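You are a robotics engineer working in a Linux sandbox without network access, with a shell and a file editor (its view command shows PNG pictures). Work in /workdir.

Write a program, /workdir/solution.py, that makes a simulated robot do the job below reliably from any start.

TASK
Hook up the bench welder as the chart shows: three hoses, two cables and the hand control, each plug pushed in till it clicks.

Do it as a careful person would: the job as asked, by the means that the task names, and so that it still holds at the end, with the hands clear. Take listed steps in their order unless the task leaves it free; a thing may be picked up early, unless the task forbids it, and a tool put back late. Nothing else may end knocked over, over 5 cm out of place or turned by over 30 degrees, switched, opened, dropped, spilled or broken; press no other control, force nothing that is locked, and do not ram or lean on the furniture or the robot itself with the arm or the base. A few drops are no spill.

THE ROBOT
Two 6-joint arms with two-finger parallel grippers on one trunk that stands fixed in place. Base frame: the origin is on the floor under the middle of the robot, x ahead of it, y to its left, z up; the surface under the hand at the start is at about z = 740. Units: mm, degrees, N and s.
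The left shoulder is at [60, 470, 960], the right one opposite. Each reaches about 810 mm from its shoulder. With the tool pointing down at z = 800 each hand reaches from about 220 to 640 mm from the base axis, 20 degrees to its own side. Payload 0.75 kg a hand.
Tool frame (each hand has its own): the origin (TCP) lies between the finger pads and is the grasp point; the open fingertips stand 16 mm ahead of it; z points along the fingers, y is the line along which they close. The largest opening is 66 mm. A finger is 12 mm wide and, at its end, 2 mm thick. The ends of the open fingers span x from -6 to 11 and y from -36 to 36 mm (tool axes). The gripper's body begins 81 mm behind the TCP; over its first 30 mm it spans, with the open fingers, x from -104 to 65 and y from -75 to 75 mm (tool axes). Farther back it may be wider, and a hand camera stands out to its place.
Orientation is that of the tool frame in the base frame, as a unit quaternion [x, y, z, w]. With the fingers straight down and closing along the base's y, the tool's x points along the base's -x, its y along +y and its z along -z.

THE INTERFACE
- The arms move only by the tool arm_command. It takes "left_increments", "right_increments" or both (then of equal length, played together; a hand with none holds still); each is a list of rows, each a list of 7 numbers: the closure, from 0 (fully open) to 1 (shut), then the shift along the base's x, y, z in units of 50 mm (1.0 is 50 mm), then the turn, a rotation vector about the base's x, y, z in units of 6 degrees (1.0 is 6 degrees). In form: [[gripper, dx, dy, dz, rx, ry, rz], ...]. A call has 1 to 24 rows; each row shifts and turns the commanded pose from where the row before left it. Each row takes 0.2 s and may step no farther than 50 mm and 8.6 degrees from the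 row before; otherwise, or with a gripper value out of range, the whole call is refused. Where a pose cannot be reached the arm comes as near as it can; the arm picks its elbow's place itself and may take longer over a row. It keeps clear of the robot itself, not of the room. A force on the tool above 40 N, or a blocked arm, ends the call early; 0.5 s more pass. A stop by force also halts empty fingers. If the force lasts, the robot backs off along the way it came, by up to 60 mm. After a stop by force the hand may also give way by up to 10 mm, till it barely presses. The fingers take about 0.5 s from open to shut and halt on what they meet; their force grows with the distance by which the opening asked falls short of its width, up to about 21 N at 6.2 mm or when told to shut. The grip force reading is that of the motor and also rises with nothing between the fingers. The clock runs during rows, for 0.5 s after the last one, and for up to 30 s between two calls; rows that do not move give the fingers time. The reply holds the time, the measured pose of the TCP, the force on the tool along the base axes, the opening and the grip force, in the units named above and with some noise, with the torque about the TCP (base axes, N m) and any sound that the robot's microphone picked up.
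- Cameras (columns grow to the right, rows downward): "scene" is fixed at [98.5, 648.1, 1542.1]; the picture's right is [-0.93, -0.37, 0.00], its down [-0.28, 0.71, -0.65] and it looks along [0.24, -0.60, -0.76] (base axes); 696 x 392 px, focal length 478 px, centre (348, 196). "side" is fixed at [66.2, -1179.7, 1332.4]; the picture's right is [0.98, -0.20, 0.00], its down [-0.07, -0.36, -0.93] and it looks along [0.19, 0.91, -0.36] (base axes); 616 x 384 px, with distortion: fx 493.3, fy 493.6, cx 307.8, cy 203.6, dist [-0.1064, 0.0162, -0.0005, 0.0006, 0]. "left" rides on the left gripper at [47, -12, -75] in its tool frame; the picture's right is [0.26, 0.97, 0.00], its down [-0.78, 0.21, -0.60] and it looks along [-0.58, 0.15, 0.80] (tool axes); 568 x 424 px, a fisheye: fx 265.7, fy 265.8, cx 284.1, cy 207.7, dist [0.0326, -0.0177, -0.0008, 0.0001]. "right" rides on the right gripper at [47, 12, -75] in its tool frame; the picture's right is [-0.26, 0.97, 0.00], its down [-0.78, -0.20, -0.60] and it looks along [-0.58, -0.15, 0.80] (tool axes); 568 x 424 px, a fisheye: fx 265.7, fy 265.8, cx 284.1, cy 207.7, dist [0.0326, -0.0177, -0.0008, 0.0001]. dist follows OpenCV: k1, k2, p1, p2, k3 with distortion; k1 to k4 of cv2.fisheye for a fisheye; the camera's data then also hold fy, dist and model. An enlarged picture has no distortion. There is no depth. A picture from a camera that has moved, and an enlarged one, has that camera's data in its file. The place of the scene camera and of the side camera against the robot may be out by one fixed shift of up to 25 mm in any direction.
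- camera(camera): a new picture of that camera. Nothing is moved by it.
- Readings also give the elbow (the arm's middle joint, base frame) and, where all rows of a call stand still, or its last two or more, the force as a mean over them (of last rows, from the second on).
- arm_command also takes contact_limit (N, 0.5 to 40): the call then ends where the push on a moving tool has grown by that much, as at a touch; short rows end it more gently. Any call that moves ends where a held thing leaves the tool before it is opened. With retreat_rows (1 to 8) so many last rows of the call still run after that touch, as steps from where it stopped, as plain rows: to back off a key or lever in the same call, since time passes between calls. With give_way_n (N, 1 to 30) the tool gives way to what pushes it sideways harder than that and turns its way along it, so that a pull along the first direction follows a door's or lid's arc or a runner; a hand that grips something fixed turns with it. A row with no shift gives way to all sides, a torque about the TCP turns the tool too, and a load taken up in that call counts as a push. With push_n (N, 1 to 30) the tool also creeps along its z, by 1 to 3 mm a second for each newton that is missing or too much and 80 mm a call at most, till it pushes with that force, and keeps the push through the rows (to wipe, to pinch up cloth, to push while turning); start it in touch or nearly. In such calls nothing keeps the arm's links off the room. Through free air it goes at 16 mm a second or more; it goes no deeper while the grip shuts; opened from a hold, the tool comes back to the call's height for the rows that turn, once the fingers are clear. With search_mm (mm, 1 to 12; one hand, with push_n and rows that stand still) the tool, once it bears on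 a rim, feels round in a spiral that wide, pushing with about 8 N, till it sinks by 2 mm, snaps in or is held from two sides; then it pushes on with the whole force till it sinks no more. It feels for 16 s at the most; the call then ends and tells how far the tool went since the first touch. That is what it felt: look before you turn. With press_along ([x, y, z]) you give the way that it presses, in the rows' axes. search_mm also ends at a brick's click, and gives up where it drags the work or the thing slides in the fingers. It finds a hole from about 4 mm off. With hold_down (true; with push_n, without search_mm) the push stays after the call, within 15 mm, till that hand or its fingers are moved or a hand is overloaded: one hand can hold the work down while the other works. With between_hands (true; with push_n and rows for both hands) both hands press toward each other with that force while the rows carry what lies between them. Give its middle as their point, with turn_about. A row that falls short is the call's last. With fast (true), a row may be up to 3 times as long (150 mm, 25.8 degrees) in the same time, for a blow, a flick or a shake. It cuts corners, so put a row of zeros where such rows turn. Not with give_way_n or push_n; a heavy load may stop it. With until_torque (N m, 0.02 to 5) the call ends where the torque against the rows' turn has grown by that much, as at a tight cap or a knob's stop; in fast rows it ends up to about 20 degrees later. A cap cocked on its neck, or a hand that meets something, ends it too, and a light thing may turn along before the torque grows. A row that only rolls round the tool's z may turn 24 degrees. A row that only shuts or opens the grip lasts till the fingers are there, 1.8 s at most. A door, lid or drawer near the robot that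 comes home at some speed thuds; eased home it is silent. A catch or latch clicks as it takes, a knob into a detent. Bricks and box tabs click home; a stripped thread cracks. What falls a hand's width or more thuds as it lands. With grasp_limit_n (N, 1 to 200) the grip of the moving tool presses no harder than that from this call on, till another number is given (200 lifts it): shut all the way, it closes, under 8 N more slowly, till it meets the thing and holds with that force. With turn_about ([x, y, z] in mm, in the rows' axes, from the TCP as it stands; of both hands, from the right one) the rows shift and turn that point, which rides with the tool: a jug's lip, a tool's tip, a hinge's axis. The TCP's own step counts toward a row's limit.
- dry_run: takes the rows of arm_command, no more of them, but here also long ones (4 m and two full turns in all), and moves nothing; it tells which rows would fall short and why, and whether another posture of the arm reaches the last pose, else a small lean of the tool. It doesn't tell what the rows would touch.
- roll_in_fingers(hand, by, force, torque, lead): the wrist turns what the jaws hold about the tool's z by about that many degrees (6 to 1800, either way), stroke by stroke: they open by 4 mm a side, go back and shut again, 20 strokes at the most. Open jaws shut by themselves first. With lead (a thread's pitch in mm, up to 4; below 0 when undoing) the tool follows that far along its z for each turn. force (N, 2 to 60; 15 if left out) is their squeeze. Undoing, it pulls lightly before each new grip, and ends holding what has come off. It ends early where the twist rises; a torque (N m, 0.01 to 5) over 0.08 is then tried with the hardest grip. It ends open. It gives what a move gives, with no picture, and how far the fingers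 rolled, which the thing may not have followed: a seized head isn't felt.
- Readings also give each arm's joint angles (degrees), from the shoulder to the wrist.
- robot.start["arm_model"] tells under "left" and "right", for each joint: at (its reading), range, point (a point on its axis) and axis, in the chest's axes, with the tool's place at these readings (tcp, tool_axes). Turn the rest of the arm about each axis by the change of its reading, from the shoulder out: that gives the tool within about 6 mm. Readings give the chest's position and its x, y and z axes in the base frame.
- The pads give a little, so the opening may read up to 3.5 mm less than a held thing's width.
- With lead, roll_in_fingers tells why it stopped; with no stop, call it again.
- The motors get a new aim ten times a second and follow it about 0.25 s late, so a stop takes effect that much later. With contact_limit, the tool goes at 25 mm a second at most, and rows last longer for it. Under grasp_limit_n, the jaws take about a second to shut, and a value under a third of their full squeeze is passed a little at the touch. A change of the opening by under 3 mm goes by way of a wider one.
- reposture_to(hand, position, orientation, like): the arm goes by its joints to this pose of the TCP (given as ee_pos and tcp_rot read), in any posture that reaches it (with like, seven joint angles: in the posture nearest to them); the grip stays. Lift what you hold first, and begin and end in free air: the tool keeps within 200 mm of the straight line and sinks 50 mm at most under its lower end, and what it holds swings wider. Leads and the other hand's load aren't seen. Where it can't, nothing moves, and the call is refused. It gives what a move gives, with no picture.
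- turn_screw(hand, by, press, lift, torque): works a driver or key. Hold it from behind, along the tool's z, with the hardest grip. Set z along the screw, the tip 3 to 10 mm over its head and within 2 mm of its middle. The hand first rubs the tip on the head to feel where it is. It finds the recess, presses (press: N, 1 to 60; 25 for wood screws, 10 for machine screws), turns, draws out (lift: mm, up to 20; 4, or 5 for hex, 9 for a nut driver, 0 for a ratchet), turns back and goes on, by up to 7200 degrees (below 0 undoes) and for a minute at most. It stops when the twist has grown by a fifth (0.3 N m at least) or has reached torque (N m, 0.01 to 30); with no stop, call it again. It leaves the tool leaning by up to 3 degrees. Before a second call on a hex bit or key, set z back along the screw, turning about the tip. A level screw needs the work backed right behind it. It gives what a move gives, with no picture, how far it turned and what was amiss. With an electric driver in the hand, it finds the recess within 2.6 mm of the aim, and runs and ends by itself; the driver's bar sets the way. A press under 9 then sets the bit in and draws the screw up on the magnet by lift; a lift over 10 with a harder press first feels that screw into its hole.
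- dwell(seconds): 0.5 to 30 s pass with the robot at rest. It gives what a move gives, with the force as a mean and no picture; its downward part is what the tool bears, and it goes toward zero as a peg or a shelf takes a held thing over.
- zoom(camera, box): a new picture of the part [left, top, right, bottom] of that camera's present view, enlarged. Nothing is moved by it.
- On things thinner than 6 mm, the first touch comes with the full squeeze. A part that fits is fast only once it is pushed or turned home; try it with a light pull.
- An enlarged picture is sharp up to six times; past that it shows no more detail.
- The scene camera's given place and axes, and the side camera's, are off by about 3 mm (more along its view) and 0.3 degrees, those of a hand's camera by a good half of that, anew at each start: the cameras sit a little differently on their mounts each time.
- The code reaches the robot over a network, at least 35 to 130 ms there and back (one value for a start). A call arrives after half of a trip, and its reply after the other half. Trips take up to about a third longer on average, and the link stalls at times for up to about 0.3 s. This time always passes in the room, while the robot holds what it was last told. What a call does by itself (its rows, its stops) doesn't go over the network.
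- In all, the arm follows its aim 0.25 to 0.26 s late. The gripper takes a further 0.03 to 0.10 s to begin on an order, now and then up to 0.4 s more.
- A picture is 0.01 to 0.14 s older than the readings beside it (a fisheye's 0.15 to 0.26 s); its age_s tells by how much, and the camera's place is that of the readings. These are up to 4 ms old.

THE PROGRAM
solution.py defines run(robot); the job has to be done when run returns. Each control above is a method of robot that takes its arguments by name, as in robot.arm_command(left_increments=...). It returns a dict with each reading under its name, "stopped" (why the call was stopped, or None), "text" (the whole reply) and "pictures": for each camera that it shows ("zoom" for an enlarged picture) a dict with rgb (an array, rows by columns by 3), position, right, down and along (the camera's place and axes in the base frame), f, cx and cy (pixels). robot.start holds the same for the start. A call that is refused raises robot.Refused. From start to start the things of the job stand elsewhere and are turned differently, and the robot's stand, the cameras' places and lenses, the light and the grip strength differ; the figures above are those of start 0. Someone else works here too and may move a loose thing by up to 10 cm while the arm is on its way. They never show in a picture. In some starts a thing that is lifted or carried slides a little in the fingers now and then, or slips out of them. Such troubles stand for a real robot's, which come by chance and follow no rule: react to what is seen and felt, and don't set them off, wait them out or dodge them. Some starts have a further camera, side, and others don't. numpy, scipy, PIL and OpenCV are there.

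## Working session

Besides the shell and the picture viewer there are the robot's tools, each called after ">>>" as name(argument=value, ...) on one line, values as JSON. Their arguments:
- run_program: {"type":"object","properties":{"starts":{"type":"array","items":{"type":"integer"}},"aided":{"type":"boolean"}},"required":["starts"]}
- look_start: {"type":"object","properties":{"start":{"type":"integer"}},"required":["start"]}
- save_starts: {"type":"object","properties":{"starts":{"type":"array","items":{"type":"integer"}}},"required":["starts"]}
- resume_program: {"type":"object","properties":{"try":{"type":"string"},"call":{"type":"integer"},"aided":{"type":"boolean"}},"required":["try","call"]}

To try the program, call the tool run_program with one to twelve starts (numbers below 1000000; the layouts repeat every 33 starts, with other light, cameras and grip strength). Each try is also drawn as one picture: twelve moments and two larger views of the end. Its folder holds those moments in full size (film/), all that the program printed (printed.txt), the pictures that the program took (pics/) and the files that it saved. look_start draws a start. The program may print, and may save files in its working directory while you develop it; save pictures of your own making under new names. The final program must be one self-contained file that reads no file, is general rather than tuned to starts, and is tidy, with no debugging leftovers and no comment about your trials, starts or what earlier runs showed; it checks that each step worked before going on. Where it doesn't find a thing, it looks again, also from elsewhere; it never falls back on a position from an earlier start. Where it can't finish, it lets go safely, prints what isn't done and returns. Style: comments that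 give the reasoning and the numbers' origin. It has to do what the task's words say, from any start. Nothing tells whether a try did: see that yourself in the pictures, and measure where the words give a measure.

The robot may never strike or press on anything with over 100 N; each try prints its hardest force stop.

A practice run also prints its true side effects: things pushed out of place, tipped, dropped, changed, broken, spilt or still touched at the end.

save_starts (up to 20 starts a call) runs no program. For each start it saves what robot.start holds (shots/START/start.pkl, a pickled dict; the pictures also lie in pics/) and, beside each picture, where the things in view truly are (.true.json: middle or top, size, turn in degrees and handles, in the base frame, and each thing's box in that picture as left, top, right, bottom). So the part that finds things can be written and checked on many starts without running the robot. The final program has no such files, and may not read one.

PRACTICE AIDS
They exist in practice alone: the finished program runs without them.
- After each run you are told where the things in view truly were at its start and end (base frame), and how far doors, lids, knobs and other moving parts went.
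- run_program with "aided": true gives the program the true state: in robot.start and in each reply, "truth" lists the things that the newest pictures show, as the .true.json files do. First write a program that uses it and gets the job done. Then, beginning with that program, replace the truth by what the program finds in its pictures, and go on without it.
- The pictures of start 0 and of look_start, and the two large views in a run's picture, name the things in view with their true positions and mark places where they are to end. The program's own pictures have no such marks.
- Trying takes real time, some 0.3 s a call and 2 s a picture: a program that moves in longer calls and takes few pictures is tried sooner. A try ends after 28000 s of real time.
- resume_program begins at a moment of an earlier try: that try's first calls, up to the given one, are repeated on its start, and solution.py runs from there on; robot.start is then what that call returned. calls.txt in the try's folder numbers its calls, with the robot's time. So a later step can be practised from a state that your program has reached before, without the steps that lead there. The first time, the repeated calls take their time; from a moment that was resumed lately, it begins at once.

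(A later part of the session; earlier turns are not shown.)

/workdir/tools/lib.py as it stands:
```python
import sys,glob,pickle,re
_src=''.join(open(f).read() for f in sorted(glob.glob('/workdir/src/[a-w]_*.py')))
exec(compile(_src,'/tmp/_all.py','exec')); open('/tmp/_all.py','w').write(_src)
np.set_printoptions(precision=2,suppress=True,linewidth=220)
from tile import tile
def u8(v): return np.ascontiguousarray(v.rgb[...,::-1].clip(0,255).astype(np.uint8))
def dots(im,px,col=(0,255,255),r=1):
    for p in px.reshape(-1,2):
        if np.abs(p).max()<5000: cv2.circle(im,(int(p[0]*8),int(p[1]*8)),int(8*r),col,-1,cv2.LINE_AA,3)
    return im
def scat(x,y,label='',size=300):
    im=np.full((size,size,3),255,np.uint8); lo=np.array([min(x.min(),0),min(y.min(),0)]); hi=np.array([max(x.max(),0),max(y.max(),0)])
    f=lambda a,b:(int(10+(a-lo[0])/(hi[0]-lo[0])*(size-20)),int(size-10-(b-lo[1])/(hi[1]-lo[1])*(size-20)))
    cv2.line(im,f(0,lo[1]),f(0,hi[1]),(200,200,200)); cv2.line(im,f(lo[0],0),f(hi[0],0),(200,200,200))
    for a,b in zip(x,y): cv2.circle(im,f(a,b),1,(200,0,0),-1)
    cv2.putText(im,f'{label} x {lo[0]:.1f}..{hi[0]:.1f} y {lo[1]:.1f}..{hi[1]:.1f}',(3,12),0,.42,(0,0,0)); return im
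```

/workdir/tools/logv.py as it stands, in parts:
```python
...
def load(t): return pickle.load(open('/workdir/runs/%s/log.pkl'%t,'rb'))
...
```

```bash
cd /workdir; cat src/f_plug.py src/g_find.py src/h_hold.py src/x_dev.py
```

```text
# ---------------------------------------------------------------------------
# A plug is a solid of revolution.  Its pose is the middle of its body's front
# face and the axis towards the pin's tip.
# ---------------------------------------------------------------------------
class Shape:
    def __init__(self, pin, pin_radius, body, radius, sleeve_radii, lead_radius, sleeve=9.0, bevel=1.5, nose=1.2):
        self.pin, self.pin_radius, self.body, self.radius = pin, pin_radius, body, radius
        end = -body - sleeve
        self.tail = -end                      # from the body's front to where the lead begins
        self.profile = np.array([
            (pin, pin_radius - nose), (pin - nose, pin_radius), (0, pin_radius), (0, radius),
            (bevel - body, radius), (-body, radius - bevel), (-body, sleeve_radii[0]),
            (end, sleeve_radii[1]), (end, lead_radius), (end - 60, lead_radius + 2)])

    def outline(self, eye):
        """Points of the edges that show from eye (in the plug's axes, x to the tip), and their tangents."""
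        points, tangents = [], []
        for s, r in self.profile[:-2]:
            a = np.linspace(0, 2 * np.pi, int(6 * r) + 8, endpoint=False)
            points.append(np.c_[np.full_like(a, s), r * np.cos(a), r * np.sin(a)])
            tangents.append(np.c_[0 * a, -np.sin(a), np.cos(a)])
        for k in (1, 3, 6):                   # the flanks of the pin, the body and the sleeve
            (s0, r0), (s1, r1) = self.profile[k:k + 2]
            slope = (r1 - r0) / (s1 - s0)
            grazing = (r0 + slope * (eye[0] - s0)) / np.hypot(eye[1], eye[2])
            t = np.linspace(0.1, 0.9, int((s0 - s1) / 1.5))[:, None]
            for side in (-1, 1) if abs(grazing) < 1 else ():
                a = np.arctan2(eye[2], eye[1]) + side * np.arccos(grazing)
                p0, p1 = (np.array([s, r * np.cos(a), r * np.sin(a)]) for s, r in self.profile[k:k + 2])
                points.append(p0 + t * (p1 - p0))
                tangents.append(np.tile(unit(p1 - p0), (len(t), 1)))
        points, tangents = np.concatenate(points), np.concatenate(tangents)
        ray = points[:, None] + np.linspace(0.6, 70, 90)[:, None] * unit(eye - points)[:, None]
        solid = np.interp(-ray[..., 0], -self.profile[:, 0] + 1e-6 * np.arange(10), self.profile[:, 1], 0, 0)
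        seen = (np.hypot(ray[..., 1], ray[..., 2]) > solid - 0.03).all(1)
        return points[seen], tangents[seen]


def plug_axes(axis):
    side = unit(np.cross(UP, axis))
    return np.c_[axis, side, np.cross(axis, side)]


def moved(front, axis, change, pivot):
    """The pose after a change (along, sideways, up in mm; yaw, pitch in degrees) about a point of the axis."""
    axes = plug_axes(axis)
    change = np.asarray(change, float)
    new_axis = unit(axis + np.tan(np.radians(change[..., 3:5])) @ axes[:, 1:].T)
    return front + pivot * axis + change[..., :3] @ axes.T - pivot * new_axis, new_axis


def drawn(view, points, front, axis):
    """The pixels of points given in the plug's axes, for one pose or an array of them."""
    side = unit(np.cross(UP, axis))
    axes = np.stack([axis, side, np.cross(axis, side)], -2)
    return view.project(front[..., None, :] + points @ axes)


def normals_of(view, points, tangents, front, axis):
    pixels = drawn(view, points, front, axis)
    along = unit(drawn(view, points + 0.1 * tangents, front, axis) - pixels)
    return pixels, along[:, ::-1] * [1, -1]


def fit_plug(view, shape, front, axis, spread):
    """The pose near the given one whose outline the picture's edges bear out best.

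    spread is the doubt about each of the five changes of `moved`.
    Returns the pose and the share of the outline that has an edge."""
    pivot = -shape.body / 2
    scale = view.f / np.linalg.norm(front + pivot * axis - view.place)       # pixels per mm
    spread = np.asarray(spread, float)
    change = np.zeros(5)

    def outline():
        pose = moved(front, axis, change, pivot)
        points, tangents = shape.outline((view.place - pose[0]) @ plug_axes(pose[1]))
        pixels, normals = normals_of(view, points, tangents, *pose)
        keep = view.shows(pixels)
        keep |= keep.sum() < 10
        return points[keep], pixels[keep], normals[keep]

    # First a scatter of trial poses that narrows round the best, on edges that get sharper with it.
    for share in (1.0, 0.5, 0.3, 0.15):
        points, _, normals = outline()
        trials = change + share * spread * SCATTER
        blur = float(np.clip(round(0.3 * share * scale * spread[:3].max()), 1, 6))
        contrast = view.contrast(drawn(view, points, *moved(front, axis, trials, pivot)), normals, blur)
        change = trials[np.argmax(np.minimum(contrast, 0.3).mean(1) - 0.001 * ((trials / spread) ** 2).sum(1))]
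    # Then least squares on the nearest edges.  A dozen facets stand in for each circle: 0.1 mm of scatter.
    noise = 0.4 + 0.1 * scale
    for reach in noise * np.array([5, 4, 3, 2.5, 2.5]):
        points, pixels, normals = outline()
        gaps, strength = seek_edges(view, pixels, normals, reach, 1.0)
        steps = drawn(view, points, *moved(front, axis, change + 0.01 * np.eye(5), pivot))
        slopes = ((steps - pixels) * normals).sum(-1).T / 0.01
        step = np.zeros(5)
        for _ in range(4):
            # Neighbouring points err alike, so each counts for a quarter.
            weight = 0.25 * np.minimum(strength / 0.12, 1) ** 2 / (noise ** 2 + (gaps - slopes @ step) ** 2)
            step = np.linalg.solve(slopes.T * weight @ slopes + np.diag(spread ** -2.0),
                                   slopes.T * weight @ gaps - change / spread ** 2)
        change = change + step
    support = np.mean((strength > 0.05) & (np.abs(gaps - slopes @ step) < 1.3 * noise))
    return (*moved(front, axis, change, pivot), support)


def fit_lying(view, shape, front, axis, enough):
    """fit_plug for a plug on the table.  Seen from behind, its flanks fit at many places along it, and it may
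    rest on another lead: so the fit begins anew, shifted or tipped, till its support is enough."""
    best = front, axis, 0.0
    for along, tilt in ((0, 0), (-6, 0), (6, 0), (-3, -9), (-3, 9)):
        start = moved(front, axis, [along, 0, abs(tilt) / 3, 0, tilt], -shape.body / 2)
        best = max(best, fit_plug(view, shape, *start, [3, 2, 2.5, 3.5, 2.5]), key=lambda fit: fit[2])
        if best[2] > enough:
            break
    return best


# ---------------------------------------------------------------------------
# Finding plugs on the table.  A tint is (red over green, blue over green,
# brightness), in logarithms and against the table's, which takes out the light.
# ---------------------------------------------------------------------------
TINTS = {'red': (0.9, 0.15, -0.1), 'blue': (-0.46, 0.74, 0.0), 'green': (-0.68, -0.26, -0.1),
         'yellow': (0.1, -0.86, 0.15), 'black': (-0.07, 0.2, -0.55), 'grey': (-0.11, 0.23, 0.25),
         'brass': (0.11, -0.44, -0.1)}
# The plugs' sizes as close pictures give them; the body's radius is the mean one of its twelve facets.
WATER_PLUG = Shape(pin=16, pin_radius=3.5, body=32, radius=7.87, sleeve_radii=(4.8, 4.1), lead_radius=3.0)
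CABLE_PLUG = Shape(pin=18, pin_radius=4.5, body=42, radius=10.82, sleeve_radii=(6.6, 4.3), lead_radius=3.5)
SHAPES = {'red': WATER_PLUG, 'blue': WATER_PLUG, 'black': CABLE_PLUG, 'yellow': CABLE_PLUG,
          'green': Shape(pin=16, pin_radius=2.75, body=30, radius=7.37, sleeve_radii=(4.5, 4.0), lead_radius=3.0),
          'grey': Shape(pin=12, pin_radius=5.5, body=30, radius=8.85, sleeve_radii=(5.4, 3.6), lead_radius=2.5)}


def tints_of(view):
    red, green, blue = np.moveaxis(np.log(view.smooth + 14.0), -1, 0)
    tints = np.dstack([red - green, blue - green, (red + green + blue) / 3])
    tints[..., :2] -= np.median(tints[:len(tints) // 2, :, :2], (0, 1))     # the upper half is mostly table
    bare = np.float32(np.linalg.norm(tints[..., :2], axis=-1) < 0.08) + 1e-4
    # The hand shades the table unevenly, so brightness is taken against the bare table close by.
    tints[..., 2] -= cv2.GaussianBlur(bare * tints[..., 2], (0, 0), 25) / cv2.GaussianBlur(bare, (0, 0), 25)
    return tints


def likeness(view, colour):
    """How like a colour each pixel is, from 0 to 1."""
    if view.tints is None:
        view.tints = tints_of(view)
    tint = np.array(TINTS[colour])
    width = 0.02 + 0.36 * np.linalg.norm(tint[:2])
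    widths = (width, width, 0.35 if colour in ('black', 'grey') else 0.7)
    return np.float32(np.exp(-0.5 * (((view.tints - tint) / widths) ** 2).sum(-1))) * (view.covered == 0)


def patches_of(view, colour, height, step):
    """The points of a level grid at which a picture shows a colour."""
    grid = np.mgrid[-350:350:step, -350:350:step].reshape(2, -1).T + view.place[:2]
    points = np.c_[grid, np.full(len(grid), height)]
    pixels = view.project(points)
    return points[view.shows(pixels, 8) & (sample(likeness(view, colour), pixels) > 0.4)]


def find_plugs(view, colour, allowed):
    """The poses (front, axis) and scores of the plugs of a colour that lie where allowed(points) holds."""
    shape = SHAPES[colour]
    body, pin, sleeve = (likeness(view, c) for c in (colour, 'grey' if colour == 'grey' else 'brass', 'black'))
    middles = patches_of(view, colour, TABLE + shape.radius, 2.5)
    middles = middles[allowed(middles)][:, None]
    if not len(middles):
        return []
    half, yaws, scores = shape.body / 2, np.arange(-180, 180, 7.5), []
    for yaw in yaws:
        axis, ray = heading(yaw), unit(middles - view.place)
        across = unit(np.cross(axis, ray))
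        # The body's ends hide so much of the pin or the sleeve beyond them.
        lean = ray @ axis / np.linalg.norm(np.cross(axis, ray), axis=-1)

        def mean(image, alongs, sides, shift=0.0):
            s, t = (a.reshape(-1, 1) for a in np.meshgrid(alongs, sides))
            return sample(image, view.project(middles + (s + np.reshape(shift, (-1, 1, 1))) * axis + t * across)).mean(1)

        hidden = np.clip(shape.radius * lean, 0, shape.pin - 1)
        scores.append(mean(body, np.linspace(-0.6, 0.9, 5) * half, np.array([-0.65, 0.65]) * shape.radius)
                      - mean(body, np.linspace(-0.8, 0.8, 4) * half, np.array([-1.4, 1.4]) * shape.radius)
                      + 0.4 * mean(pin, half + shape.pin * np.array([0.4, 0.6]), [0], 0.5 * hidden)
                      - 0.4 * mean(body, [half + 3], np.array([-0.9, 0.9]) * shape.radius, 0.5 * hidden)
                      + 0.3 * mean(sleeve, [-half - 3, -half - 6], [-2, 2]))
    scores, found = np.array(scores), []
    while scores.max() > 0.75:
        k, i = np.unravel_index(scores.argmax(), scores.shape)
        found.append((middles[i, 0] + half * heading(yaws[k]), heading(yaws[k]), scores[k, i]))
        scores[:, np.linalg.norm(middles - middles[i], axis=-1)[:, 0] < shape.body] = 0
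    return found


def crossings(view, top, under):
    """The points of the table where a lead of one colour lies over a lead of another:
    there the upper colour shows, and the lower one on both sides of it."""
    points = patches_of(view, top, TABLE + 7, 1.5)
    if not len(points):
        return points
    # The leads are 7 mm thick at most, so 8 to 14 mm to either side lies beyond the upper one.
    steps = np.array([[reach * heading(yaw) for reach in (8, 11, 14)] for yaw in range(0, 180, 10)])
    lower = likeness(view, under)
    sides = [sample(lower, view.project(points[:, None, None] + side * steps)).mean(-1) for side in (1, -1)]
    return points[np.minimum(*sides).max(1) > 0.45]


def clutter(views, own, points):
    """How likely it is that a lead of another colour than own lies at each point; a little where no picture tells."""
    found = np.full(points.shape[:-1], -1.0)
    for view in views:
        others, pixels = np.max([likeness(view, c) for c in SHAPES if c != own], 0), view.project(points)
        found = np.maximum(found, np.where(view.shows(pixels), sample(others, pixels) > 0.4, -1))
    return np.where(found < 0, 0.015, found)


# ---------------------------------------------------------------------------
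# A plug in the hand, and bringing it home.
# ---------------------------------------------------------------------------
# The fingers lean 42 degrees: with less the gripper's body meets a tall panel, with more the camera meets the table.
PITCH = 42.0
LEVEL = tool_axes(0, PITCH)
FINGER_DROP = 20.0        # the fingertips' lowest corner under the TCP at that lean
FINGER_REACH = 15.5       # and their foremost corner ahead of it
ENTERED = 4.3             # a pin that is caught on the hole's edge reads up to 3.3 mm deep


def box_round(middle, half):
    return middle + np.array([(i, j, k) for i in (-1, 0, 1) for j in (-1, 0, 1) for k in (-1, 1)]) * half


class Hold:
    """A plug in the fingers.  Its pose is counted in the hand's level frame: the TCP, with the axes
    that are the base's when the tool has the axes LEVEL."""

    def __init__(self, arm, shape, front, axis):
        self.arm, self.shape = arm, shape
        origin, axes = self.frame()
        # Shutting the fingers centres the plug between them and lines it up with them.
        self.front, self.axis = (front - origin) @ axes * [1, 0, 1], unit(axis @ axes * [1, 0, 1])

    def frame(self):
        p, r = self.arm.pose()
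        return p, r @ LEVEL.T

    @property
    def tip(self):
        """The pin's tip in the tool's axes."""
        return (self.front + self.shape.pin * self.axis) @ LEVEL

    def feel(self):
        if abs(self.arm.opening - 2 * self.shape.radius + 1.0) > 2.0:       # the pads give by about 1 mm
            raise Setback('the fingers do not hold the plug')

    def axes_for(self, socket, roll):
        """The tool's axes that point the plug into a socket."""
        return plug_axes(socket.inward) @ rot_x(roll) @ plug_axes(self.axis).T @ LEVEL

    def measure(self, ring, spread):
        """Fits the plug's pose to a new picture, which is returned with the plug and the fingers masked."""
        self.feel()
        origin, axes = self.frame()
        body = origin + axes @ (self.front - 0.7 * self.shape.body * self.axis)
        view = self.arm.picture(np.vstack([box_round(body, [4, 19, 19]), box_round(ring, [1, 20, 22])]), masked=1)
        # The second, wider search is for a plug that has slid or tipped in the fingers.
        near, far = (fit_plug(view.within(origin, axes), self.shape, self.front, self.axis, doubt)
                     for doubt in (spread, [6, 1, 4, 1, 10]))
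        trace('   fits', near[0], near[1] * 57.3, near[2], far[0], far[1] * 57.3, far[2])  #DEV
        self.front, self.axis, support = far if far[2] > near[2] + 0.06 else near
        dev_plug(view.within(origin, axes), self.shape, self.front, self.axis, support)  #DEV
        # Tipped by over 9 degrees, or held too near its front, it would bring the hand against the panel.
        if support < 0.42 or abs(self.axis[2]) > 0.16 or self.front[0] < FINGER_REACH + 1:
            raise Setback('the plug lies badly in the fingers')
        rims = [(s, *(r * c)) for s, r in self.shape.profile[:6] for c in circle(16)]
        view.cover(origin + (self.front + rims @ plug_axes(self.axis).T) @ axes.T)
        view.cover(self.arm.fingers()[1])
        return view


class Entry:
    """The way of a held plug into its socket.  Places are those of the pin's tip, counted from the
    middle of the hole: inward, sideways and up."""

    def __init__(self, hold, socket, roll):
        self.hold, self.arm, self.socket, self.roll = hold, hold.arm, socket, roll
        self.hole, self.axes = socket.place, plug_axes(socket.inward)

    def joints(self, *place):
        return self.arm.joints_for(self.hole + self.axes @ place, self.hold.axes_for(self.socket, self.roll), self.hold.tip)

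    def tip(self):
        return (self.arm.where(self.hold.tip) - self.hole) @ self.axes

    def press(self, place, force, wiggle=0.0):
        """Pushes with a force; a wiggle of so many N goes once round it to free a pin that has caught."""
        round_it = [force + wiggle * np.r_[0, c] for c in circle(12)] if wiggle else []
        self.arm.press(self.joints(*place), self.hold.tip, [self.axes @ f for f in [force, *round_it, force]])
        self.hold.feel()

    def sight(self, plug_doubt, ring_doubt):
        """Measures the plug and the ring in one picture, so that the camera's own errors cancel."""
        view = self.hold.measure(self.hole, plug_doubt)
        hole, rim = fit_ring(view, self.hole, self.socket.inward, ring_doubt)
        dev_ring(view, hole, self.socket.inward, rim)  #DEV
        trace('   ring', (hole - self.socket.place) @ self.axes, rim, 'tip', self.tip())  #DEV
        if rim > 0.12:
            self.hole = hole
        return rim > 0.12

    def enter(self):
        """Sets the pin into the hole, which takes it from 1.5 mm off."""
        arm = self.arm
        for tried, off in enumerate([(0, 0), (0, 0), (0, 0.8), (0, -0.8), (0.8, 0), (-0.8, 0)]):
            # From 20 mm out all joints go on one way, which takes up their play and tells their lag.
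            arm.follow([self.joints(-20, 0, 0)], free=not tried)
            arm.follow([self.joints(-11, 0, 0)], still=2)
            self.sight([0.7, 0.4, 0.7, 0.7, 1.5], [0.5, 1, 1])
            for depth in (-7, -3.5):
                arm.follow([self.joints(depth, *off)])
            near = self.tip()  #DEV
            for force, wiggle in ((4, 0), (5, 3)):
                self.press((4, *off), np.array([force, 0, 0]), wiggle)
                trace('enter', tried, wiggle, near, self.tip(), arm.force @ self.axes)  #DEV
                if self.tip()[0] > ENTERED:
                    return
                if self.tip()[0] < 1.5:           # flat on the ring: more force would only tip the plug
                    break
        raise Setback('the pin does not find the hole')

    def push(self):
        """Pushes ever harder till the latch clicks.  It takes some 12 N; the fingers slide at about 25."""
        arm, sideways = self.arm, np.zeros(2)
        arm.sounds.clear()
        for force in (4, 9, 14, 18, 21, 24):
            depth, *off = self.tip()
            sideways -= 3.0 * (off - np.clip(off, -0.8, 0.8))       # 3 N for each mm that the hand strays beyond the pin's play
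            self.press((min(depth + 3, self.hold.shape.pin), 0, 0), np.r_[force, sideways], 4.0 * (force > 20))
            trace('push', force, sideways, self.tip() - [self.hold.shape.pin, 0, 0], arm.force @ self.axes, arm.sounds)  #DEV
            if arm.sounds:
                break
        arm.relax()
        return any('snap' in sound for sound in arm.sounds)


import pickle, traceback, time
np.set_printoptions(precision=2, suppress=True, linewidth=250)
_D = dict(n=0, pics=[], im=None, calls=[], truth=None)


def _fmt(x):
    if isinstance(x, (float, np.floating)): return '%.2f' % x
    if isinstance(x, (list, tuple)): return '(' + ' '.join(_fmt(v) for v in x) + ')'
    return str(x)


def trace(*a):
    with open('trace.txt', 'a') as f: f.write('c%d p%d ' % (_D['n'], len(_D['pics']) - 1) + ' '.join(_fmt(x) for x in a) + '\n')


def _dots(px, col):
    im = _D['im']
    for p in px.reshape(-1, 2):
        if np.abs(p).max() < 5000: cv2.circle(im, (int(p[0] * 8), int(p[1] * 8)), 7, col, -1, cv2.LINE_AA, 3)
    cv2.imwrite('d%03d.jpg' % (len(_D['pics']) - 1), im)


def dev_picture(arm, view):
    _D['pics'].append(dict(n=_D['n'], hand=arm.hand, q=arm.q.copy(), opening=arm.opening, offset=arm.offset.copy(), mount=arm.mount,
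                           mount_error=arm.mount_error.copy(), truth=_D['truth'], fits=[], covered=cv2.imencode('.png', view.covered)[1],
                           pic=dict(png=cv2.imencode('.png', view.rgb.astype(np.uint8))[1], f=view.f, cx=view.centre[0] + .5, cy=view.centre[1] + .5)))
    _D['im'] = np.ascontiguousarray((255 * (view.rgb[..., ::-1] / 255) ** 0.75).astype(np.uint8))
    _dots(np.zeros((0, 2)), 0)


def dev_plug(view, shape, front, axis, support):
    A = plug_axes(axis); px = view.project(front + shape.outline((view.place - front) @ A)[0] @ A.T)
    _D['pics'][-1]['fits'].append(('plug', [k for k, v in SHAPES.items() if v is shape][0], view.place, view.axes, front, axis, support))
    cv2.putText(_D['im'], 'plug %.2f' % support, (400, 25), 0, 0.8, (0, 255, 255), 2)
    _dots(px[view.shows(px)], (255, 255, 0))


def dev_ring(view, middle, inward, rim):
    px = view.project(middle + RING * circle(90) @ np.array([np.cross(UP, inward), UP]))
    _D['pics'][-1]['fits'].append(('ring', view.place, view.axes, middle, inward, rim))
    cv2.putText(_D['im'], 'ring %.2f' % rim, (400, 55), 0, 0.8, (0, 255, 255), 2)
    _dots(np.vstack([px[view.shows(px)], view.project(middle)]), (255, 0, 255))


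class _Spy:
    def __init__(self, robot): self._r = robot; self.start = robot.start; self.Refused = robot.Refused

    def __getattr__(self, name):
        def call(**k):
            r = getattr(self._r, name)(**k); _D['n'] += 1
            if r.get('truth'): _D['truth'] = r['truth']
            _D['calls'].append((name, k, {a: b for a, b in r.items() if a not in ('pictures', 'text')}))
            if r.get('heard') or r.get('stopped'): trace('   EVENT', r.get('heard'), r.get('stopped'))
            return r
        return call


_run = run


def run(robot):
    try:
        _run(_Spy(robot))
    except Exception:
        trace(traceback.format_exc()); print('CRASH', traceback.format_exc()[-300:])
    finally:
        pickle.dump((_D['pics'], _D['calls']), open('log.pkl', 'wb'))
```

```bash
cd /workdir; ls runs; cat tools/logv.py; cat tools/calls.py; cd tools; python3 - <<'E'
import logv, numpy as np
P,C=logv.load('029_start22')[:2]
for i,(n,k,r) in enumerate(C):
    ks=[a for a in r if 'reach' in a]
    if ks: print(i,n,ks,[r[a] for a in ks], r['stopped'], r['left_joint angles'], r['right_joint angles'])
print(list(C[20][2].keys()))
E
```

```text
003_start0
004_start0
005_start0
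006_start0
006_start14
006_start5
007_start0
007_start5
008_start0
009_start0
010_start0
011_start0
012_start0
012_start5
013_start0
014_start0
015_start0
015_start5
016_start0
017_start0
018_start0
018_start3
019_start13
019_start19
019_start24
019_start29
019_start31
019_start8
020_start0
021_start0
022_start0
023_start0
024_start0
025_start0
026_start0
026_start5
027_start1
027_start13
027_start2
027_start3
028_start13
028_start16
028_start19
028_start24
029_start20
029_start22
029_start24
029_start26
029_start6
030_start22
from lib import *
def load(t): return pickle.load(open('/workdir/runs/%s/log.pkl'%t,'rb'))
def vw(P,i,final=True):
    l=P[i]; f=[p for p in P if p['hand']==l['hand']][-1] if final else l
    p,r=forward(l['hand'],l['q']+f['offset']); m=l['mount']; e=f['mount_error']
    pic=dict(l['pic'],rgb=cv2.imdecode(l['pic']['png'],1))
    v=View(pic,p+r@(m[0]+e[:3]),r@turn(e[3:])@m[1]); v.covered=cv2.imdecode(l['covered'],0); return v
from logv import *
P,C=load(sys.argv[1]); a,b=map(int,sys.argv[2].split('-'))
for n in range(a,b+1):
    name,k,r=C[n-1]
    if name!='arm_command': print(n,name); continue
    h='left' if 'left_increments' in k else 'right'; rows=np.array(k[h+'_increments'])
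    print(n,h[0],len(rows),'cl %.2f'%rows[-1,0],'move',(rows[:,1:4].sum(0)*50).round(),'at',np.round(r[h+'_ee_pos']),'F',np.round(r[h+'_contact_force']),'op',r[h+'_opening'],'ff',r[h+'_finger_force'],r.get('heard') or '',(r['stopped'] or '')[:50])
103 arm_command ['left hand out of reach, approached as far as the arm can'] ["row 7 (row 7: the arm would meet the robot's body; short by 15.0 mm and 2.0 degrees)"] None [-37.9, -30.4, 0.0, 173.0, -84.4, -39.8, 57.9] [35.7, -21.6, 0.0, 167.4, 67.8, -33.0, -39.8]
108 arm_command ['left hand out of reach, approached as far as the arm can'] ['row 15 (row 15: joint 5 at its end (1 is at the shoulder); short by 12.0 mm and 4.0 degrees)'] None [-100.8, 52.7, 0.0, 57.2, -119.6, -104.4, 100.5] [35.7, -21.7, 0.0, 167.4, 67.8, -33.0, -39.8]
109 arm_command ['left hand out of reach, approached as far as the arm can'] ['row 6 (row 6: joint 5 at its end (1 is at the shoulder); short by 15.0 mm and 6.0 degrees)'] None [-97.7, 42.2, 0.0, 75.4, -135.1, -104.6, 73.7] [35.7, -21.7, 0.0, 167.4, 67.8, -33.0, -39.8]
112 arm_command ['left hand out of reach, approached as far as the arm can'] ['row 1 (row 1: joint 5 at its end (1 is at the shoulder); short by 12.0 mm and 3.0 degrees)'] None [-97.6, 42.1, 0.0, 75.4, -135.2, -104.6, 73.2] [35.7, -21.7, 0.0, 167.4, 67.8, -33.0, -39.8]
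113 arm_command ['left hand out of reach, approached as far as the arm can'] ['row 13 (row 13: joint 2 at its end (1 is at the shoulder); short by 8.0 mm and 2.0 degrees)'] None [-105.0, 70.0, 0.0, 41.5, -90.5, -100.1, 123.5] [35.7, -21.7, 0.0, 167.4, 67.8, -33.0, -39.8]
114 arm_command ['left hand out of reach, approached as far as the arm can'] ['row 1 (row 1: joint 2 at its end (1 is at the shoulder); short by 14.0 mm and 7.0 degrees)'] None [-105.0, 70.3, 0.0, 40.9, -90.5, -100.1, 123.6] [35.7, -21.7, 0.0, 167.4, 67.8, -33.0, -39.8]
115 arm_command ['left hand out of reach, approached as far as the arm can'] ['row 6 (row 6: joint 5 at its end (1 is at the shoulder); short by 13.0 mm and 6.0 degrees)'] None [-103.2, 58.9, 0.0, 56.6, -108.3, -104.4, 102.0] [35.7, -21.7, 0.0, 167.4, 67.8, -33.0, -39.8]
118 arm_command ['left hand out of reach, approached as far as the arm can'] ['row 9 (row 9: joint 2, 5 at its end (1 is at the shoulder); short by 11.0 mm and 1.0 degrees)'] None [-103.3, 70.4, 0.0, 31.3, -102.8, -104.7, 129.7] [35.7, -21.7, 0.0, 167.4, 67.8, -33.0, -39.8]
119 arm_command ['left hand out of reach, approached as far as the arm can'] ['row 1 (row 1: joint 2, 5 at its end (1 is at the shoulder); short by 22.0 mm and 3.0 degrees)'] None [-103.3, 70.4, 0.0, 31.2, -102.6, -104.7, 129.6] [35.7, -21.7, 0.0, 167.4, 67.8, -33.0, -39.8]
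120 arm_command ['left hand out of reach, approached as far as the arm can'] ['row 1 (row 1: joint 2, 5 at its end (1 is at the shoulder); short by 19.0 mm and 7.0 degrees)'] None [-103.3, 70.4, 0.0, 31.2, -102.6, -104.7, 129.4] [35.7, -21.7, 0.0, 167.4, 67.8, -33.0, -39.8]
122 arm_command ['left hand out of reach, approached as far as the arm can'] ['row 1 (row 1: joint 2, 5 at its end (1 is at the shoulder); short by 12.0 mm and 2.0 degrees)'] None [-103.3, 70.5, 0.0, 31.3, -102.6, -104.7, 129.4] [35.7, -21.7, 0.0, 167.4, 67.8, -33.0, -39.8]
123 arm_command ['left hand out of reach, approached as far as the arm can'] ['row 2 (row 2: joint 2 at its end (1 is at the shoulder); short by 15.0 mm and 4.0 degrees)'] None [-103.5, 70.5, 0.0, 32.8, -99.8, -101.9, 130.0] [35.7, -21.7, 0.0, 167.4, 67.8, -33.0, -39.8]
124 arm_command ['left hand out of reach, approached as far as the arm can'] ['row 1 (row 1: joint 2 at its end (1 is at the shoulder); short by 13.0 mm and 4.0 degrees)'] None [-103.5, 70.5, 0.0, 32.8, -99.8, -101.8, 130.1] [35.7, -21.7, 0.0, 167.4, 67.8, -33.0, -39.8]
126 arm_command ['left hand out of reach, approached as far as the arm can'] ['row 10 (row 10: joint 4 at its end (1 is at the shoulder); short by 10.0 mm and 2.0 degrees)'] None [-25.4, -22.6, 0.0, 149.5, -175.2, -35.8, 121.9] [35.7, -21.7, 0.0, 167.4, 67.8, -33.0, -39.8]
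130 arm_command ['left hand out of reach, approached as far as the arm can'] ['row 1 (row 1: joint 4 at its end (1 is at the shoulder); short by 17.0 mm and 6.0 degrees)'] None [-85.0, 18.2, 0.0, 83.5, -175.3, -81.8, 40.6] [35.7, -21.7, 0.0, 167.4, 67.8, -33.0, -39.8]
132 arm_command ['left hand out of reach, approached as far as the arm can'] ['row 3 (row 3: joint 4 at its end (1 is at the shoulder); short by 8.0 mm and 3.0 degrees)'] None [-87.3, 22.6, 0.0, 74.0, -175.4, -85.3, 39.5] [35.7, -21.7, 0.0, 167.4, 67.8, -33.0, -39.8]
134 arm_command ['left hand out of reach, approached as far as the arm can'] ['row 2 (row 2: joint 4, 5 at its end (1 is at the shoulder); short by 18.0 mm and 1.0 degrees)'] None [-92.2, 50.1, 0.0, 27.3, -175.2, -104.8, 25.4] [35.7, -21.7, 0.0, 167.4, 67.8, -33.0, -39.8]
135 arm_command ['left hand out of reach, approached as far as the arm can'] ['row 3 (row 3: joint 4 at its end (1 is at the shoulder); short by 22.0 mm and 4.0 degrees)'] None [-89.9, 40.0, 0.0, 49.6, -175.3, -95.9, 23.5] [35.7, -21.7, 0.0, 167.4, 67.8, -33.0, -39.8]
137 arm_command ['left hand out of reach, approached as far as the arm can'] ['row 3 (row 3: joint 5 at its end (1 is at the shoulder); short by 8.0 mm and 1.0 degrees)'] None [-94.3, 53.2, 0.0, 21.4, -171.7, -105.6, 19.1] [35.7, -21.7, 0.0, 167.4, 67.8, -33.0, -39.8]
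138 arm_command ['left hand out of reach, approached as far as the arm can'] ['row 1 (row 1: joint 5 at its end (1 is at the shoulder); short by 21.0 mm and 6.0 degrees)'] None [-94.3, 53.3, 0.0, 21.0, -171.9, -105.6, 18.4] [35.7, -21.7, 0.0, 167.4, 67.8, -33.0, -39.8]
139 arm_command ['left hand out of reach, approached as far as the arm can'] ['row 8 (row 8: joint 4 at its end (1 is at the shoulder); short by 14.0 mm and 4.0 degrees)'] None [-89.2, 27.8, 0.0, 71.5, -175.3, -82.5, 31.7] [35.7, -21.7, 0.0, 167.4, 67.8, -33.0, -39.8]
140 arm_command ['left hand out of reach, approached as far as the arm can'] ['row 3 (row 3: joint 4 at its end (1 is at the shoulder); short by 13.0 mm and 5.0 degrees)'] None [-87.8, 27.2, 0.0, 73.4, -175.3, -86.8, 36.0] [35.7, -21.7, 0.0, 167.4, 67.8, -33.0, -39.8]
142 arm_command ['left hand out of reach, approached as far as the arm can'] ['row 18 (row 18: the arm is stretched; short by 7.0 mm and 1.0 degrees)'] None [-101.5, 58.3, 0.0, 14.1, -157.5, -85.0, 27.6] [35.7, -21.7, 0.0, 167.4, 67.8, -33.0, -39.8]
143 arm_command ['left hand out of reach, approached as far as the arm can'] ['row 1 (row 1: the arm is stretched; short by 11.0 mm and 1.0 degrees)'] None [-101.6, 58.5, 0.0, 13.9, -157.5, -85.1, 27.6] [35.7, -21.7, 0.0, 167.4, 67.8, -33.0, -39.8]
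145 arm_command ['left hand out of reach, approached as far as the arm can'] ["row 7 (row 7: the arm would meet the robot's body; short by 11.0 mm and 1.0 degrees)"] None [-103.6, -41.6, 0.0, 172.8, -97.5, -60.1, -2.5] [35.7, -21.7, 0.0, 167.4, 67.8, -33.0, -39.8]
148 arm_command ['left hand out of reach, approached as far as the arm can'] ['row 8 (row 8: joint 5 at its end (1 is at the shoulder); short by 5.0 mm and 1.0 degrees)'] None [-112.3, 23.9, 0.0, 126.9, -108.0, -104.3, -50.3] [35.7, -21.7, 0.0, 167.4, 67.8, -33.0, -39.8]
153 arm_command ['left hand out of reach, approached as far as the arm can'] ['row 20 (row 20: joint 5 at its end (1 is at the shoulder); short by 4.0 mm and 4.0 degrees)'] None [-114.4, 37.3, 0.0, 108.3, -107.2, -104.1, -20.6] [35.7, -21.7, 0.0, 167.4, 67.8, -33.0, -39.8]
160 arm_command ['left hand out of reach, approached as far as the arm can'] ['row 9 (row 9: joint 5 at its end (1 is at the shoulder); short by 21.0 mm and 6.0 degrees)'] None [-107.1, 49.0, 0.0, 77.2, -110.6, -104.3, 1.3] [35.7, -21.7, 0.0, 167.4, 67.8, -33.0, -39.8]
163 arm_command ['left hand out of reach, approached as far as the arm can'] ['row 2 (row 2: joint 5 at its end (1 is at the shoulder); short by 19.0 mm and 2.0 degrees)'] None [-107.5, 50.8, 0.0, 73.5, -108.8, -104.4, 1.4] [35.7, -21.7, 0.0, 167.4, 67.8, -33.0, -39.8]
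164 arm_command ['left hand out of reach, approached as far as the arm can'] ['row 1 (row 1: joint 5 at its end (1 is at the shoulder); short by 16.0 mm and 6.0 degrees)'] None [-107.5, 51.1, 0.0, 72.9, -108.8, -104.4, 1.3] [35.7, -21.7, 0.0, 167.4, 67.8, -33.0, -39.8]
165 arm_command ['left hand out of reach, approached as far as the arm can'] ['row 4 (row 4: joint 5 at its end (1 is at the shoulder); short by 6.0 mm and 2.0 degrees)'] None [-105.9, 46.7, 0.0, 80.0, -119.3, -104.6, -4.9] [35.7, -21.7, 0.0, 167.4, 67.8, -33.0, -39.8]
168 arm_command ['left hand out of reach, approached as far as the arm can'] ['row 5 (row 5: joint 5 at its end (1 is at the shoulder); short by 10.0 mm and 4.0 degrees)'] None [-105.6, 45.0, 0.0, 81.8, -120.1, -104.3, -6.2] [35.7, -21.7, 0.0, 167.4, 67.8, -33.0, -39.8]
169 arm_command ['left hand out of reach, approached as far as the arm can'] ['row 12 (row 12: joint 5 at its end (1 is at the shoulder); short by 7.0 mm and 2.0 degrees)'] None [-108.1, 66.6, 0.0, 48.0, -94.0, -104.4, 18.0] [35.7, -21.7, 0.0, 167.4, 67.8, -33.0, -39.8]
170 arm_command ['left hand out of reach, approached as far as the arm can'] ['row 1 (row 1: joint 5 at its end (1 is at the shoulder); short by 10.0 mm and 6.0 degrees)'] None [-107.8, 67.1, 0.0, 46.3, -94.3, -104.4, 18.5] [35.7, -21.7, 0.0, 167.4, 67.8, -33.0, -39.8]
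171 arm_command ['left hand out of reach, approached as far as the arm can'] ['row 1 (row 1: joint 5 at its end (1 is at the shoulder); short by 10.0 mm and 3.0 degrees)'] None [-107.8, 67.1, 0.0, 46.9, -94.8, -104.4, 17.7] [35.7, -21.7, 0.0, 167.4, 67.8, -33.0, -39.8]
174 arm_command ['left hand out of reach, approached as far as the arm can'] ['row 3 (row 3: joint 2, 5 at its end (1 is at the shoulder); short by 11.0 mm and 3.0 degrees)'] None [-107.6, 69.9, 0.0, 40.9, -93.3, -104.1, 19.5] [35.7, -21.7, 0.0, 167.4, 67.8, -33.0, -39.8]
175 arm_command ['left hand out of reach, approached as far as the arm can'] ['row 1 (row 1: joint 2, 5 at its end (1 is at the shoulder); short by 14.0 mm and 2.0 degrees)'] None [-107.6, 70.4, 0.0, 40.0, -93.0, -104.2, 19.9] [35.7, -21.7, 0.0, 167.4, 67.8, -33.0, -39.8]
180 arm_command ['left hand out of reach, approached as far as the arm can'] ["row 17 (row 17: the arm would meet the robot's body; short by 16.0 mm and 3.0 degrees)"] None [-79.6, 4.2, 0.0, 171.3, -75.5, -68.2, -20.3] [35.7, -21.7, 0.0, 167.4, 67.8, -33.0, -39.8]
181 arm_command ['left hand out of reach, approached as far as the arm can'] ["row 1 (row 1: the arm would meet the robot's body; short by 19.0 mm and 1.0 degrees)"] None [-79.6, 4.1, 0.0, 171.4, -75.5, -68.2, -20.4] [35.7, -21.7, 0.0, 167.4, 67.8, -33.0, -39.8]
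183 arm_command ['left hand out of reach, approached as far as the arm can'] ['row 15 (row 15: joint 5 at its end (1 is at the shoulder); short by 14.0 mm and 1.0 degrees)'] None [-83.0, 39.9, 0.0, 103.7, -120.8, -104.3, -30.0] [35.7, -21.7, 0.0, 167.4, 67.8, -33.0, -39.8]
184 arm_command ['left hand out of reach, approached as far as the arm can'] ['row 7 (row 7: joint 5 at its end (1 is at the shoulder); short by 13.0 mm and 1.0 degrees)'] None [-86.5, 45.5, 0.0, 94.8, -109.8, -104.6, -20.5] [35.7, -21.7, 0.0, 167.4, 67.8, -33.0, -39.8]
187 arm_command ['left hand out of reach, approached as far as the arm can'] ['row 24 (row 24: joint 2 at its end (1 is at the shoulder); short by 7.0 mm and 0.0 degrees)'] None [-89.3, 70.1, 0.0, 44.3, -80.3, -85.0, 21.0] [35.7, -21.7, 0.0, 167.4, 67.8, -33.0, -39.9]
190 arm_command ['left hand out of reach, approached as far as the arm can'] ['row 1 (row 1: joint 2 at its end (1 is at the shoulder); short by 13.0 mm and 2.0 degrees)'] None [-89.3, 70.6, 0.0, 43.5, -80.0, -85.0, 21.5] [35.7, -21.7, 0.0, 167.4, 67.8, -33.0, -39.9]
191 arm_command ['left hand out of reach, approached as far as the arm can'] ['row 1 (row 1: joint 2 at its end (1 is at the shoulder); short by 15.0 mm and 3.0 degrees)'] None [-89.3, 70.6, 0.0, 43.4, -80.0, -84.8, 21.5] [35.7, -21.7, 0.0, 167.4, 67.8, -33.0, -39.9]
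192 arm_command ['left hand out of reach, approached as far as the arm can'] ['row 1 (row 1: joint 2 at its end (1 is at the shoulder); short by 13.0 mm and 0.0 degrees)'] None [-88.3, 70.6, 0.0, 43.6, -79.5, -83.2, 21.2] [35.7, -21.7, 0.0, 167.4, 67.8, -33.0, -39.9]
196 arm_command ['left hand out of reach, approached as far as the arm can'] ['row 12 (row 12: joint 5 at its end (1 is at the shoulder); short by 6.0 mm and 1.0 degrees)'] None [-65.8, 48.3, 0.0, 83.6, -114.9, -104.4, -11.5] [35.7, -21.7, 0.0, 167.4, 67.8, -33.0, -39.9]
199 arm_command ['left hand out of reach, approached as far as the arm can'] ['row 16 (row 16: joint 5 at its end (1 is at the shoulder); short by 12.0 mm and 1.0 degrees)'] None [-68.3, 45.9, 0.0, 88.4, -112.4, -104.4, -0.8] [35.7, -21.7, 0.0, 167.4, 67.8, -33.0, -39.9]
202 arm_command ['left hand out of reach, approached as far as the arm can'] ['row 16 (row 16: joint 5 at its end (1 is at the shoulder); short by 10.0 mm and 3.0 degrees)'] None [-78.7, 58.4, 0.0, 64.9, -101.9, -104.2, 8.5] [35.7, -21.7, 0.0, 167.4, 67.8, -33.0, -39.9]
203 arm_command ['left hand out of reach, approached as far as the arm can'] ['row 1 (row 1: joint 5 at its end (1 is at the shoulder); short by 12.0 mm and 6.0 degrees)'] None [-78.7, 58.5, 0.0, 64.7, -101.8, -104.3, 8.6] [35.7, -21.7, 0.0, 167.4, 67.8, -33.0, -39.9]
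206 arm_command ['left hand out of reach, approached as far as the arm can'] ['row 11 (row 11: joint 5 at its end (1 is at the shoulder); short by 17.0 mm and 1.0 degrees)'] None [-76.9, 47.5, 0.0, 85.7, -112.4, -104.3, -5.3] [35.7, -21.7, 0.0, 167.4, 67.8, -33.0, -39.9]
207 arm_command ['left hand out of reach, approached as far as the arm can'] ['row 1 (row 1: joint 5 at its end (1 is at the shoulder); short by 14.0 mm and 2.0 degrees)'] None [-76.9, 48.0, 0.0, 84.8, -112.4, -104.5, -4.8] [35.7, -21.7, 0.0, 167.4, 67.8, -33.0, -39.9]
210 arm_command ['left hand out of reach, approached as far as the arm can'] ['row 9 (row 9: joint 5 at its end (1 is at the shoulder); short by 17.0 mm and 2.0 degrees)'] None [-76.5, 49.4, 0.0, 81.8, -109.6, -104.5, -4.7] [35.7, -21.7, 0.0, 167.4, 67.8, -33.0, -39.9]
211 arm_command ['left hand out of reach, approached as far as the arm can'] ['row 1 (row 1: joint 5 at its end (1 is at the shoulder); short by 15.0 mm and 3.0 degrees)'] None [-76.5, 49.7, 0.0, 81.2, -109.6, -104.6, -4.6] [35.7, -21.7, 0.0, 167.4, 67.8, -33.0, -39.9]
214 arm_command ['left hand out of reach, approached as far as the arm can'] ['row 12 (row 12: joint 5 at its end (1 is at the shoulder); short by 12.0 mm and 1.0 degrees)'] None [-76.6, 52.1, 0.0, 74.8, -110.5, -104.6, -4.1] [35.7, -21.7, 0.0, 167.4, 67.8, -33.0, -39.9]
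215 arm_command ['left hand out of reach, approached as far as the arm can'] ['row 1 (row 1: joint 5 at its end (1 is at the shoulder); short by 8.0 mm and 1.0 degrees)'] None [-76.6, 52.5, 0.0, 74.1, -109.9, -104.6, -3.9] [35.7, -21.7, 0.0, 167.4, 67.8, -33.0, -39.9]
218 arm_command ['left hand out of reach, approached as far as the arm can'] ['row 16 (row 16: joint 5 at its end (1 is at the shoulder); short by 13.0 mm and 2.0 degrees)'] None [-69.7, 47.9, 0.0, 82.3, -116.2, -104.2, -10.4] [35.7, -21.7, 0.0, 167.4, 67.8, -33.0, -39.9]
219 arm_command ['left hand out of reach, approached as far as the arm can'] ['row 1 (row 1: joint 5 at its end (1 is at the shoulder); short by 11.0 mm and 4.0 degrees)'] None [-69.7, 48.1, 0.0, 82.0, -116.2, -104.3, -10.3] [35.7, -21.7, 0.0, 167.4, 67.8, -33.0, -39.9]
222 arm_command ['left hand out of reach, approached as far as the arm can'] ['row 13 (row 13: joint 5 at its end (1 is at the shoulder); short by 15.0 mm and 1.0 degrees)'] None [-70.6, 44.8, 0.0, 89.3, -115.2, -104.4, -2.6] [35.7, -21.7, 0.0, 167.4, 67.8, -33.0, -39.9]
223 arm_command ['left hand out of reach, approached as far as the arm can'] ['row 1 (row 1: joint 5 at its end (1 is at the shoulder); short by 9.0 mm and 0.0 degrees)'] None [-70.7, 45.7, 0.0, 87.0, -115.2, -104.6, -0.9] [35.7, -21.7, 0.0, 167.4, 67.8, -33.0, -39.9]
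226 arm_command ['left hand out of reach, approached as far as the arm can'] ['row 7 (row 7: joint 5 at its end (1 is at the shoulder); short by 11.0 mm and 3.0 degrees)'] None [-70.5, 47.2, 0.0, 82.2, -113.2, -104.5, -4.5] [35.7, -21.7, 0.0, 167.4, 67.8, -33.0, -39.9]
227 arm_command ['left hand out of reach, approached as far as the arm can'] ['row 1 (row 1: joint 5 at its end (1 is at the shoulder); short by 17.0 mm and 2.0 degrees)'] None [-70.5, 47.7, 0.0, 81.6, -113.3, -104.5, -4.3] [35.7, -21.7, 0.0, 167.4, 67.8, -33.0, -39.9]
230 arm_command ['left hand out of reach, approached as far as the arm can'] ['row 17 (row 17: joint 5 at its end (1 is at the shoulder); short by 10.0 mm and 2.0 degrees)'] None [-72.3, 50.8, 0.0, 73.4, -114.3, -104.2, -5.3] [35.7, -21.7, 0.0, 167.4, 67.8, -33.0, -39.9]
231 arm_command ['left hand out of reach, approached as far as the arm can'] ['row 1 (row 1: joint 5 at its end (1 is at the shoulder); short by 8.0 mm and 3.0 degrees)'] None [-72.3, 50.8, 0.0, 73.3, -114.3, -104.2, -5.2] [35.7, -21.7, 0.0, 167.4, 67.8, -33.0, -39.9]
235 arm_command ['left hand out of reach, approached as far as the arm can'] ['row 18 (row 18: joint 5 at its end (1 is at the shoulder); short by 8.0 mm and 3.0 degrees)'] None [-66.4, 49.6, 0.0, 74.7, -117.7, -104.3, -2.6] [35.7, -21.7, 0.0, 167.4, 67.8, -33.0, -39.9]
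236 arm_command ['left hand out of reach, approached as far as the arm can'] ['row 1 (row 1: joint 5 at its end (1 is at the shoulder); short by 8.0 mm and 6.0 degrees)'] None [-66.4, 49.6, 0.0, 74.4, -117.7, -104.4, -2.3] [35.7, -21.7, 0.0, 167.4, 67.8, -33.0, -39.9]
246 arm_command ['left hand out of reach, approached as far as the arm can'] ['row 14 (row 14: joint 5 at its end (1 is at the shoulder); short by 8.0 mm and 0.0 degrees)'] None [-69.4, 65.4, 0.0, 38.8, -116.0, -104.8, 0.2] [36.9, -21.9, 0.0, 167.2, 69.8, -33.4, -40.7]
247 arm_command ['left hand out of reach, approached as far as the arm can'] ['row 1 (row 1: joint 5 at its end (1 is at the shoulder); short by 10.0 mm and 2.0 degrees)'] None [-69.4, 65.5, 0.0, 38.7, -116.0, -104.9, 0.2] [36.9, -21.9, 0.0, 167.2, 69.8, -33.4, -40.7]
250 arm_command ['left hand out of reach, approached as far as the arm can'] ['row 15 (row 15: joint 5 at its end (1 is at the shoulder); short by 10.0 mm and 3.0 degrees)'] None [-59.4, 60.3, 0.0, 40.1, -139.3, -104.5, 4.9] [36.9, -21.9, 0.0, 167.3, 69.8, -33.4, -40.7]
253 arm_command ['left hand out of reach, approached as far as the arm can'] ['row 7 (row 7: joint 5 at its end (1 is at the shoulder); short by 16.0 mm and 3.0 degrees)'] None [-60.1, 59.2, 0.0, 42.1, -141.7, -104.6, 2.2] [36.9, -21.9, 0.0, 167.3, 69.8, -33.4, -40.7]
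260 arm_command ['left hand out of reach, approached as far as the arm can'] ['row 7 (row 7: joint 5 at its end (1 is at the shoulder); short by 10.0 mm and 3.0 degrees)'] None [-58.8, 43.0, 0.0, 83.4, -157.4, -104.3, 43.4] [36.9, -22.0, 0.0, 167.4, 69.9, -33.4, -40.7]
263 arm_command ['left hand out of reach, approached as far as the arm can'] ['row 1 (row 1: joint 5 at its end (1 is at the shoulder); short by 18.0 mm and 2.0 degrees)'] None [-58.8, 43.2, 0.0, 83.1, -157.6, -104.3, 43.3] [36.9, -22.0, 0.0, 167.4, 69.9, -33.4, -40.7]
266 arm_command ['left hand out of reach, approached as far as the arm can'] ['row 2 (row 2: joint 5 at its end (1 is at the shoulder); short by 13.0 mm and 5.0 degrees)'] None [-58.7, 44.0, 0.0, 82.7, -158.2, -104.5, 43.3] [36.9, -22.0, 0.0, 167.4, 69.9, -33.4, -40.7]
268 arm_command ['left hand out of reach, approached as far as the arm can'] ['row 1 (row 1: joint 5 at its end (1 is at the shoulder); short by 15.0 mm and 1.0 degrees)'] None [-58.7, 44.2, 0.0, 82.4, -158.3, -104.7, 43.3] [36.9, -22.0, 0.0, 167.4, 69.9, -33.4, -40.7]
269 arm_command ['left hand out of reach, approached as far as the arm can'] ["row 16 (row 16: the arm would meet the robot's body; short by 5.0 mm and 1.0 degrees)"] None [-50.7, 37.7, 0.0, 158.9, -65.7, -84.6, -0.1] [36.9, -22.0, 0.0, 167.4, 69.9, -33.4, -40.7]
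270 arm_command ['left hand out of reach, approached as far as the arm can'] ["row 1 (row 1: the arm would meet the robot's body; short by 12.0 mm and 3.0 degrees)"] None [-50.3, 37.6, 0.0, 159.1, -65.2, -84.6, -0.2] [36.9, -22.0, 0.0, 167.4, 69.9, -33.4, -40.7]
272 arm_command ['left hand out of reach, approached as far as the arm can'] ['row 11 (row 11: joint 5 at its end (1 is at the shoulder); short by 7.0 mm and 1.0 degrees)'] None [-83.6, 49.2, 0.0, 105.2, -121.4, -104.4, 17.7] [36.9, -22.0, 0.0, 167.4, 69.9, -33.4, -40.7]
275 arm_command ['left hand out of reach, approached as far as the arm can'] ["row 7 (row 7: the arm would meet the robot's body; short by 12.0 mm and 3.0 degrees)"] None [-76.9, 33.2, 0.0, 138.5, -113.2, -81.2, 5.4] [36.9, -22.0, 0.0, 167.4, 69.9, -33.4, -40.8]
278 arm_command ['left hand out of reach, approached as far as the arm can'] ["row 11 (row 11: the arm would meet the robot's body; short by 9.0 mm and 1.0 degrees)"] None [-84.1, 32.8, 0.0, 140.0, -110.1, -79.5, -22.5] [36.9, -22.0, 0.0, 167.4, 69.9, -33.4, -40.8]
279 arm_command ['left hand out of reach, approached as far as the arm can'] ["row 1 (row 1: the arm would meet the robot's body; short by 19.0 mm and 5.0 degrees)"] None [-84.1, 32.8, 0.0, 140.0, -110.1, -79.4, -22.5] [36.9, -22.0, 0.0, 167.4, 69.9, -33.4, -40.8]
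281 arm_command ['left hand out of reach, approached as far as the arm can'] ['row 14 (row 14: joint 5 at its end (1 is at the shoulder); short by 5.0 mm and 1.0 degrees)'] None [-80.7, 49.5, 0.0, 94.1, -129.5, -104.2, -35.9] [36.9, -22.0, 0.0, 167.4, 69.9, -33.4, -40.8]
282 arm_command ['left hand out of reach, approached as far as the arm can'] ['row 4 (row 4: joint 5 at its end (1 is at the shoulder); short by 11.0 mm and 3.0 degrees)'] None [-82.6, 52.0, 0.0, 91.0, -124.7, -104.5, -31.2] [36.9, -22.0, 0.0, 167.4, 69.9, -33.4, -40.8]
287 arm_command ['left hand out of reach, approached as far as the arm can'] ["row 10 (row 10: the arm would meet the robot's body; short by 3.0 mm and 4.0 degrees)"] None [-58.0, 10.2, 0.0, 154.0, -114.2, -60.5, -16.1] [36.9, -22.0, 0.0, 167.4, 69.9, -33.4, -40.8]
['stopped', '1.87 times; it has an f, cx and cy of its own']
```

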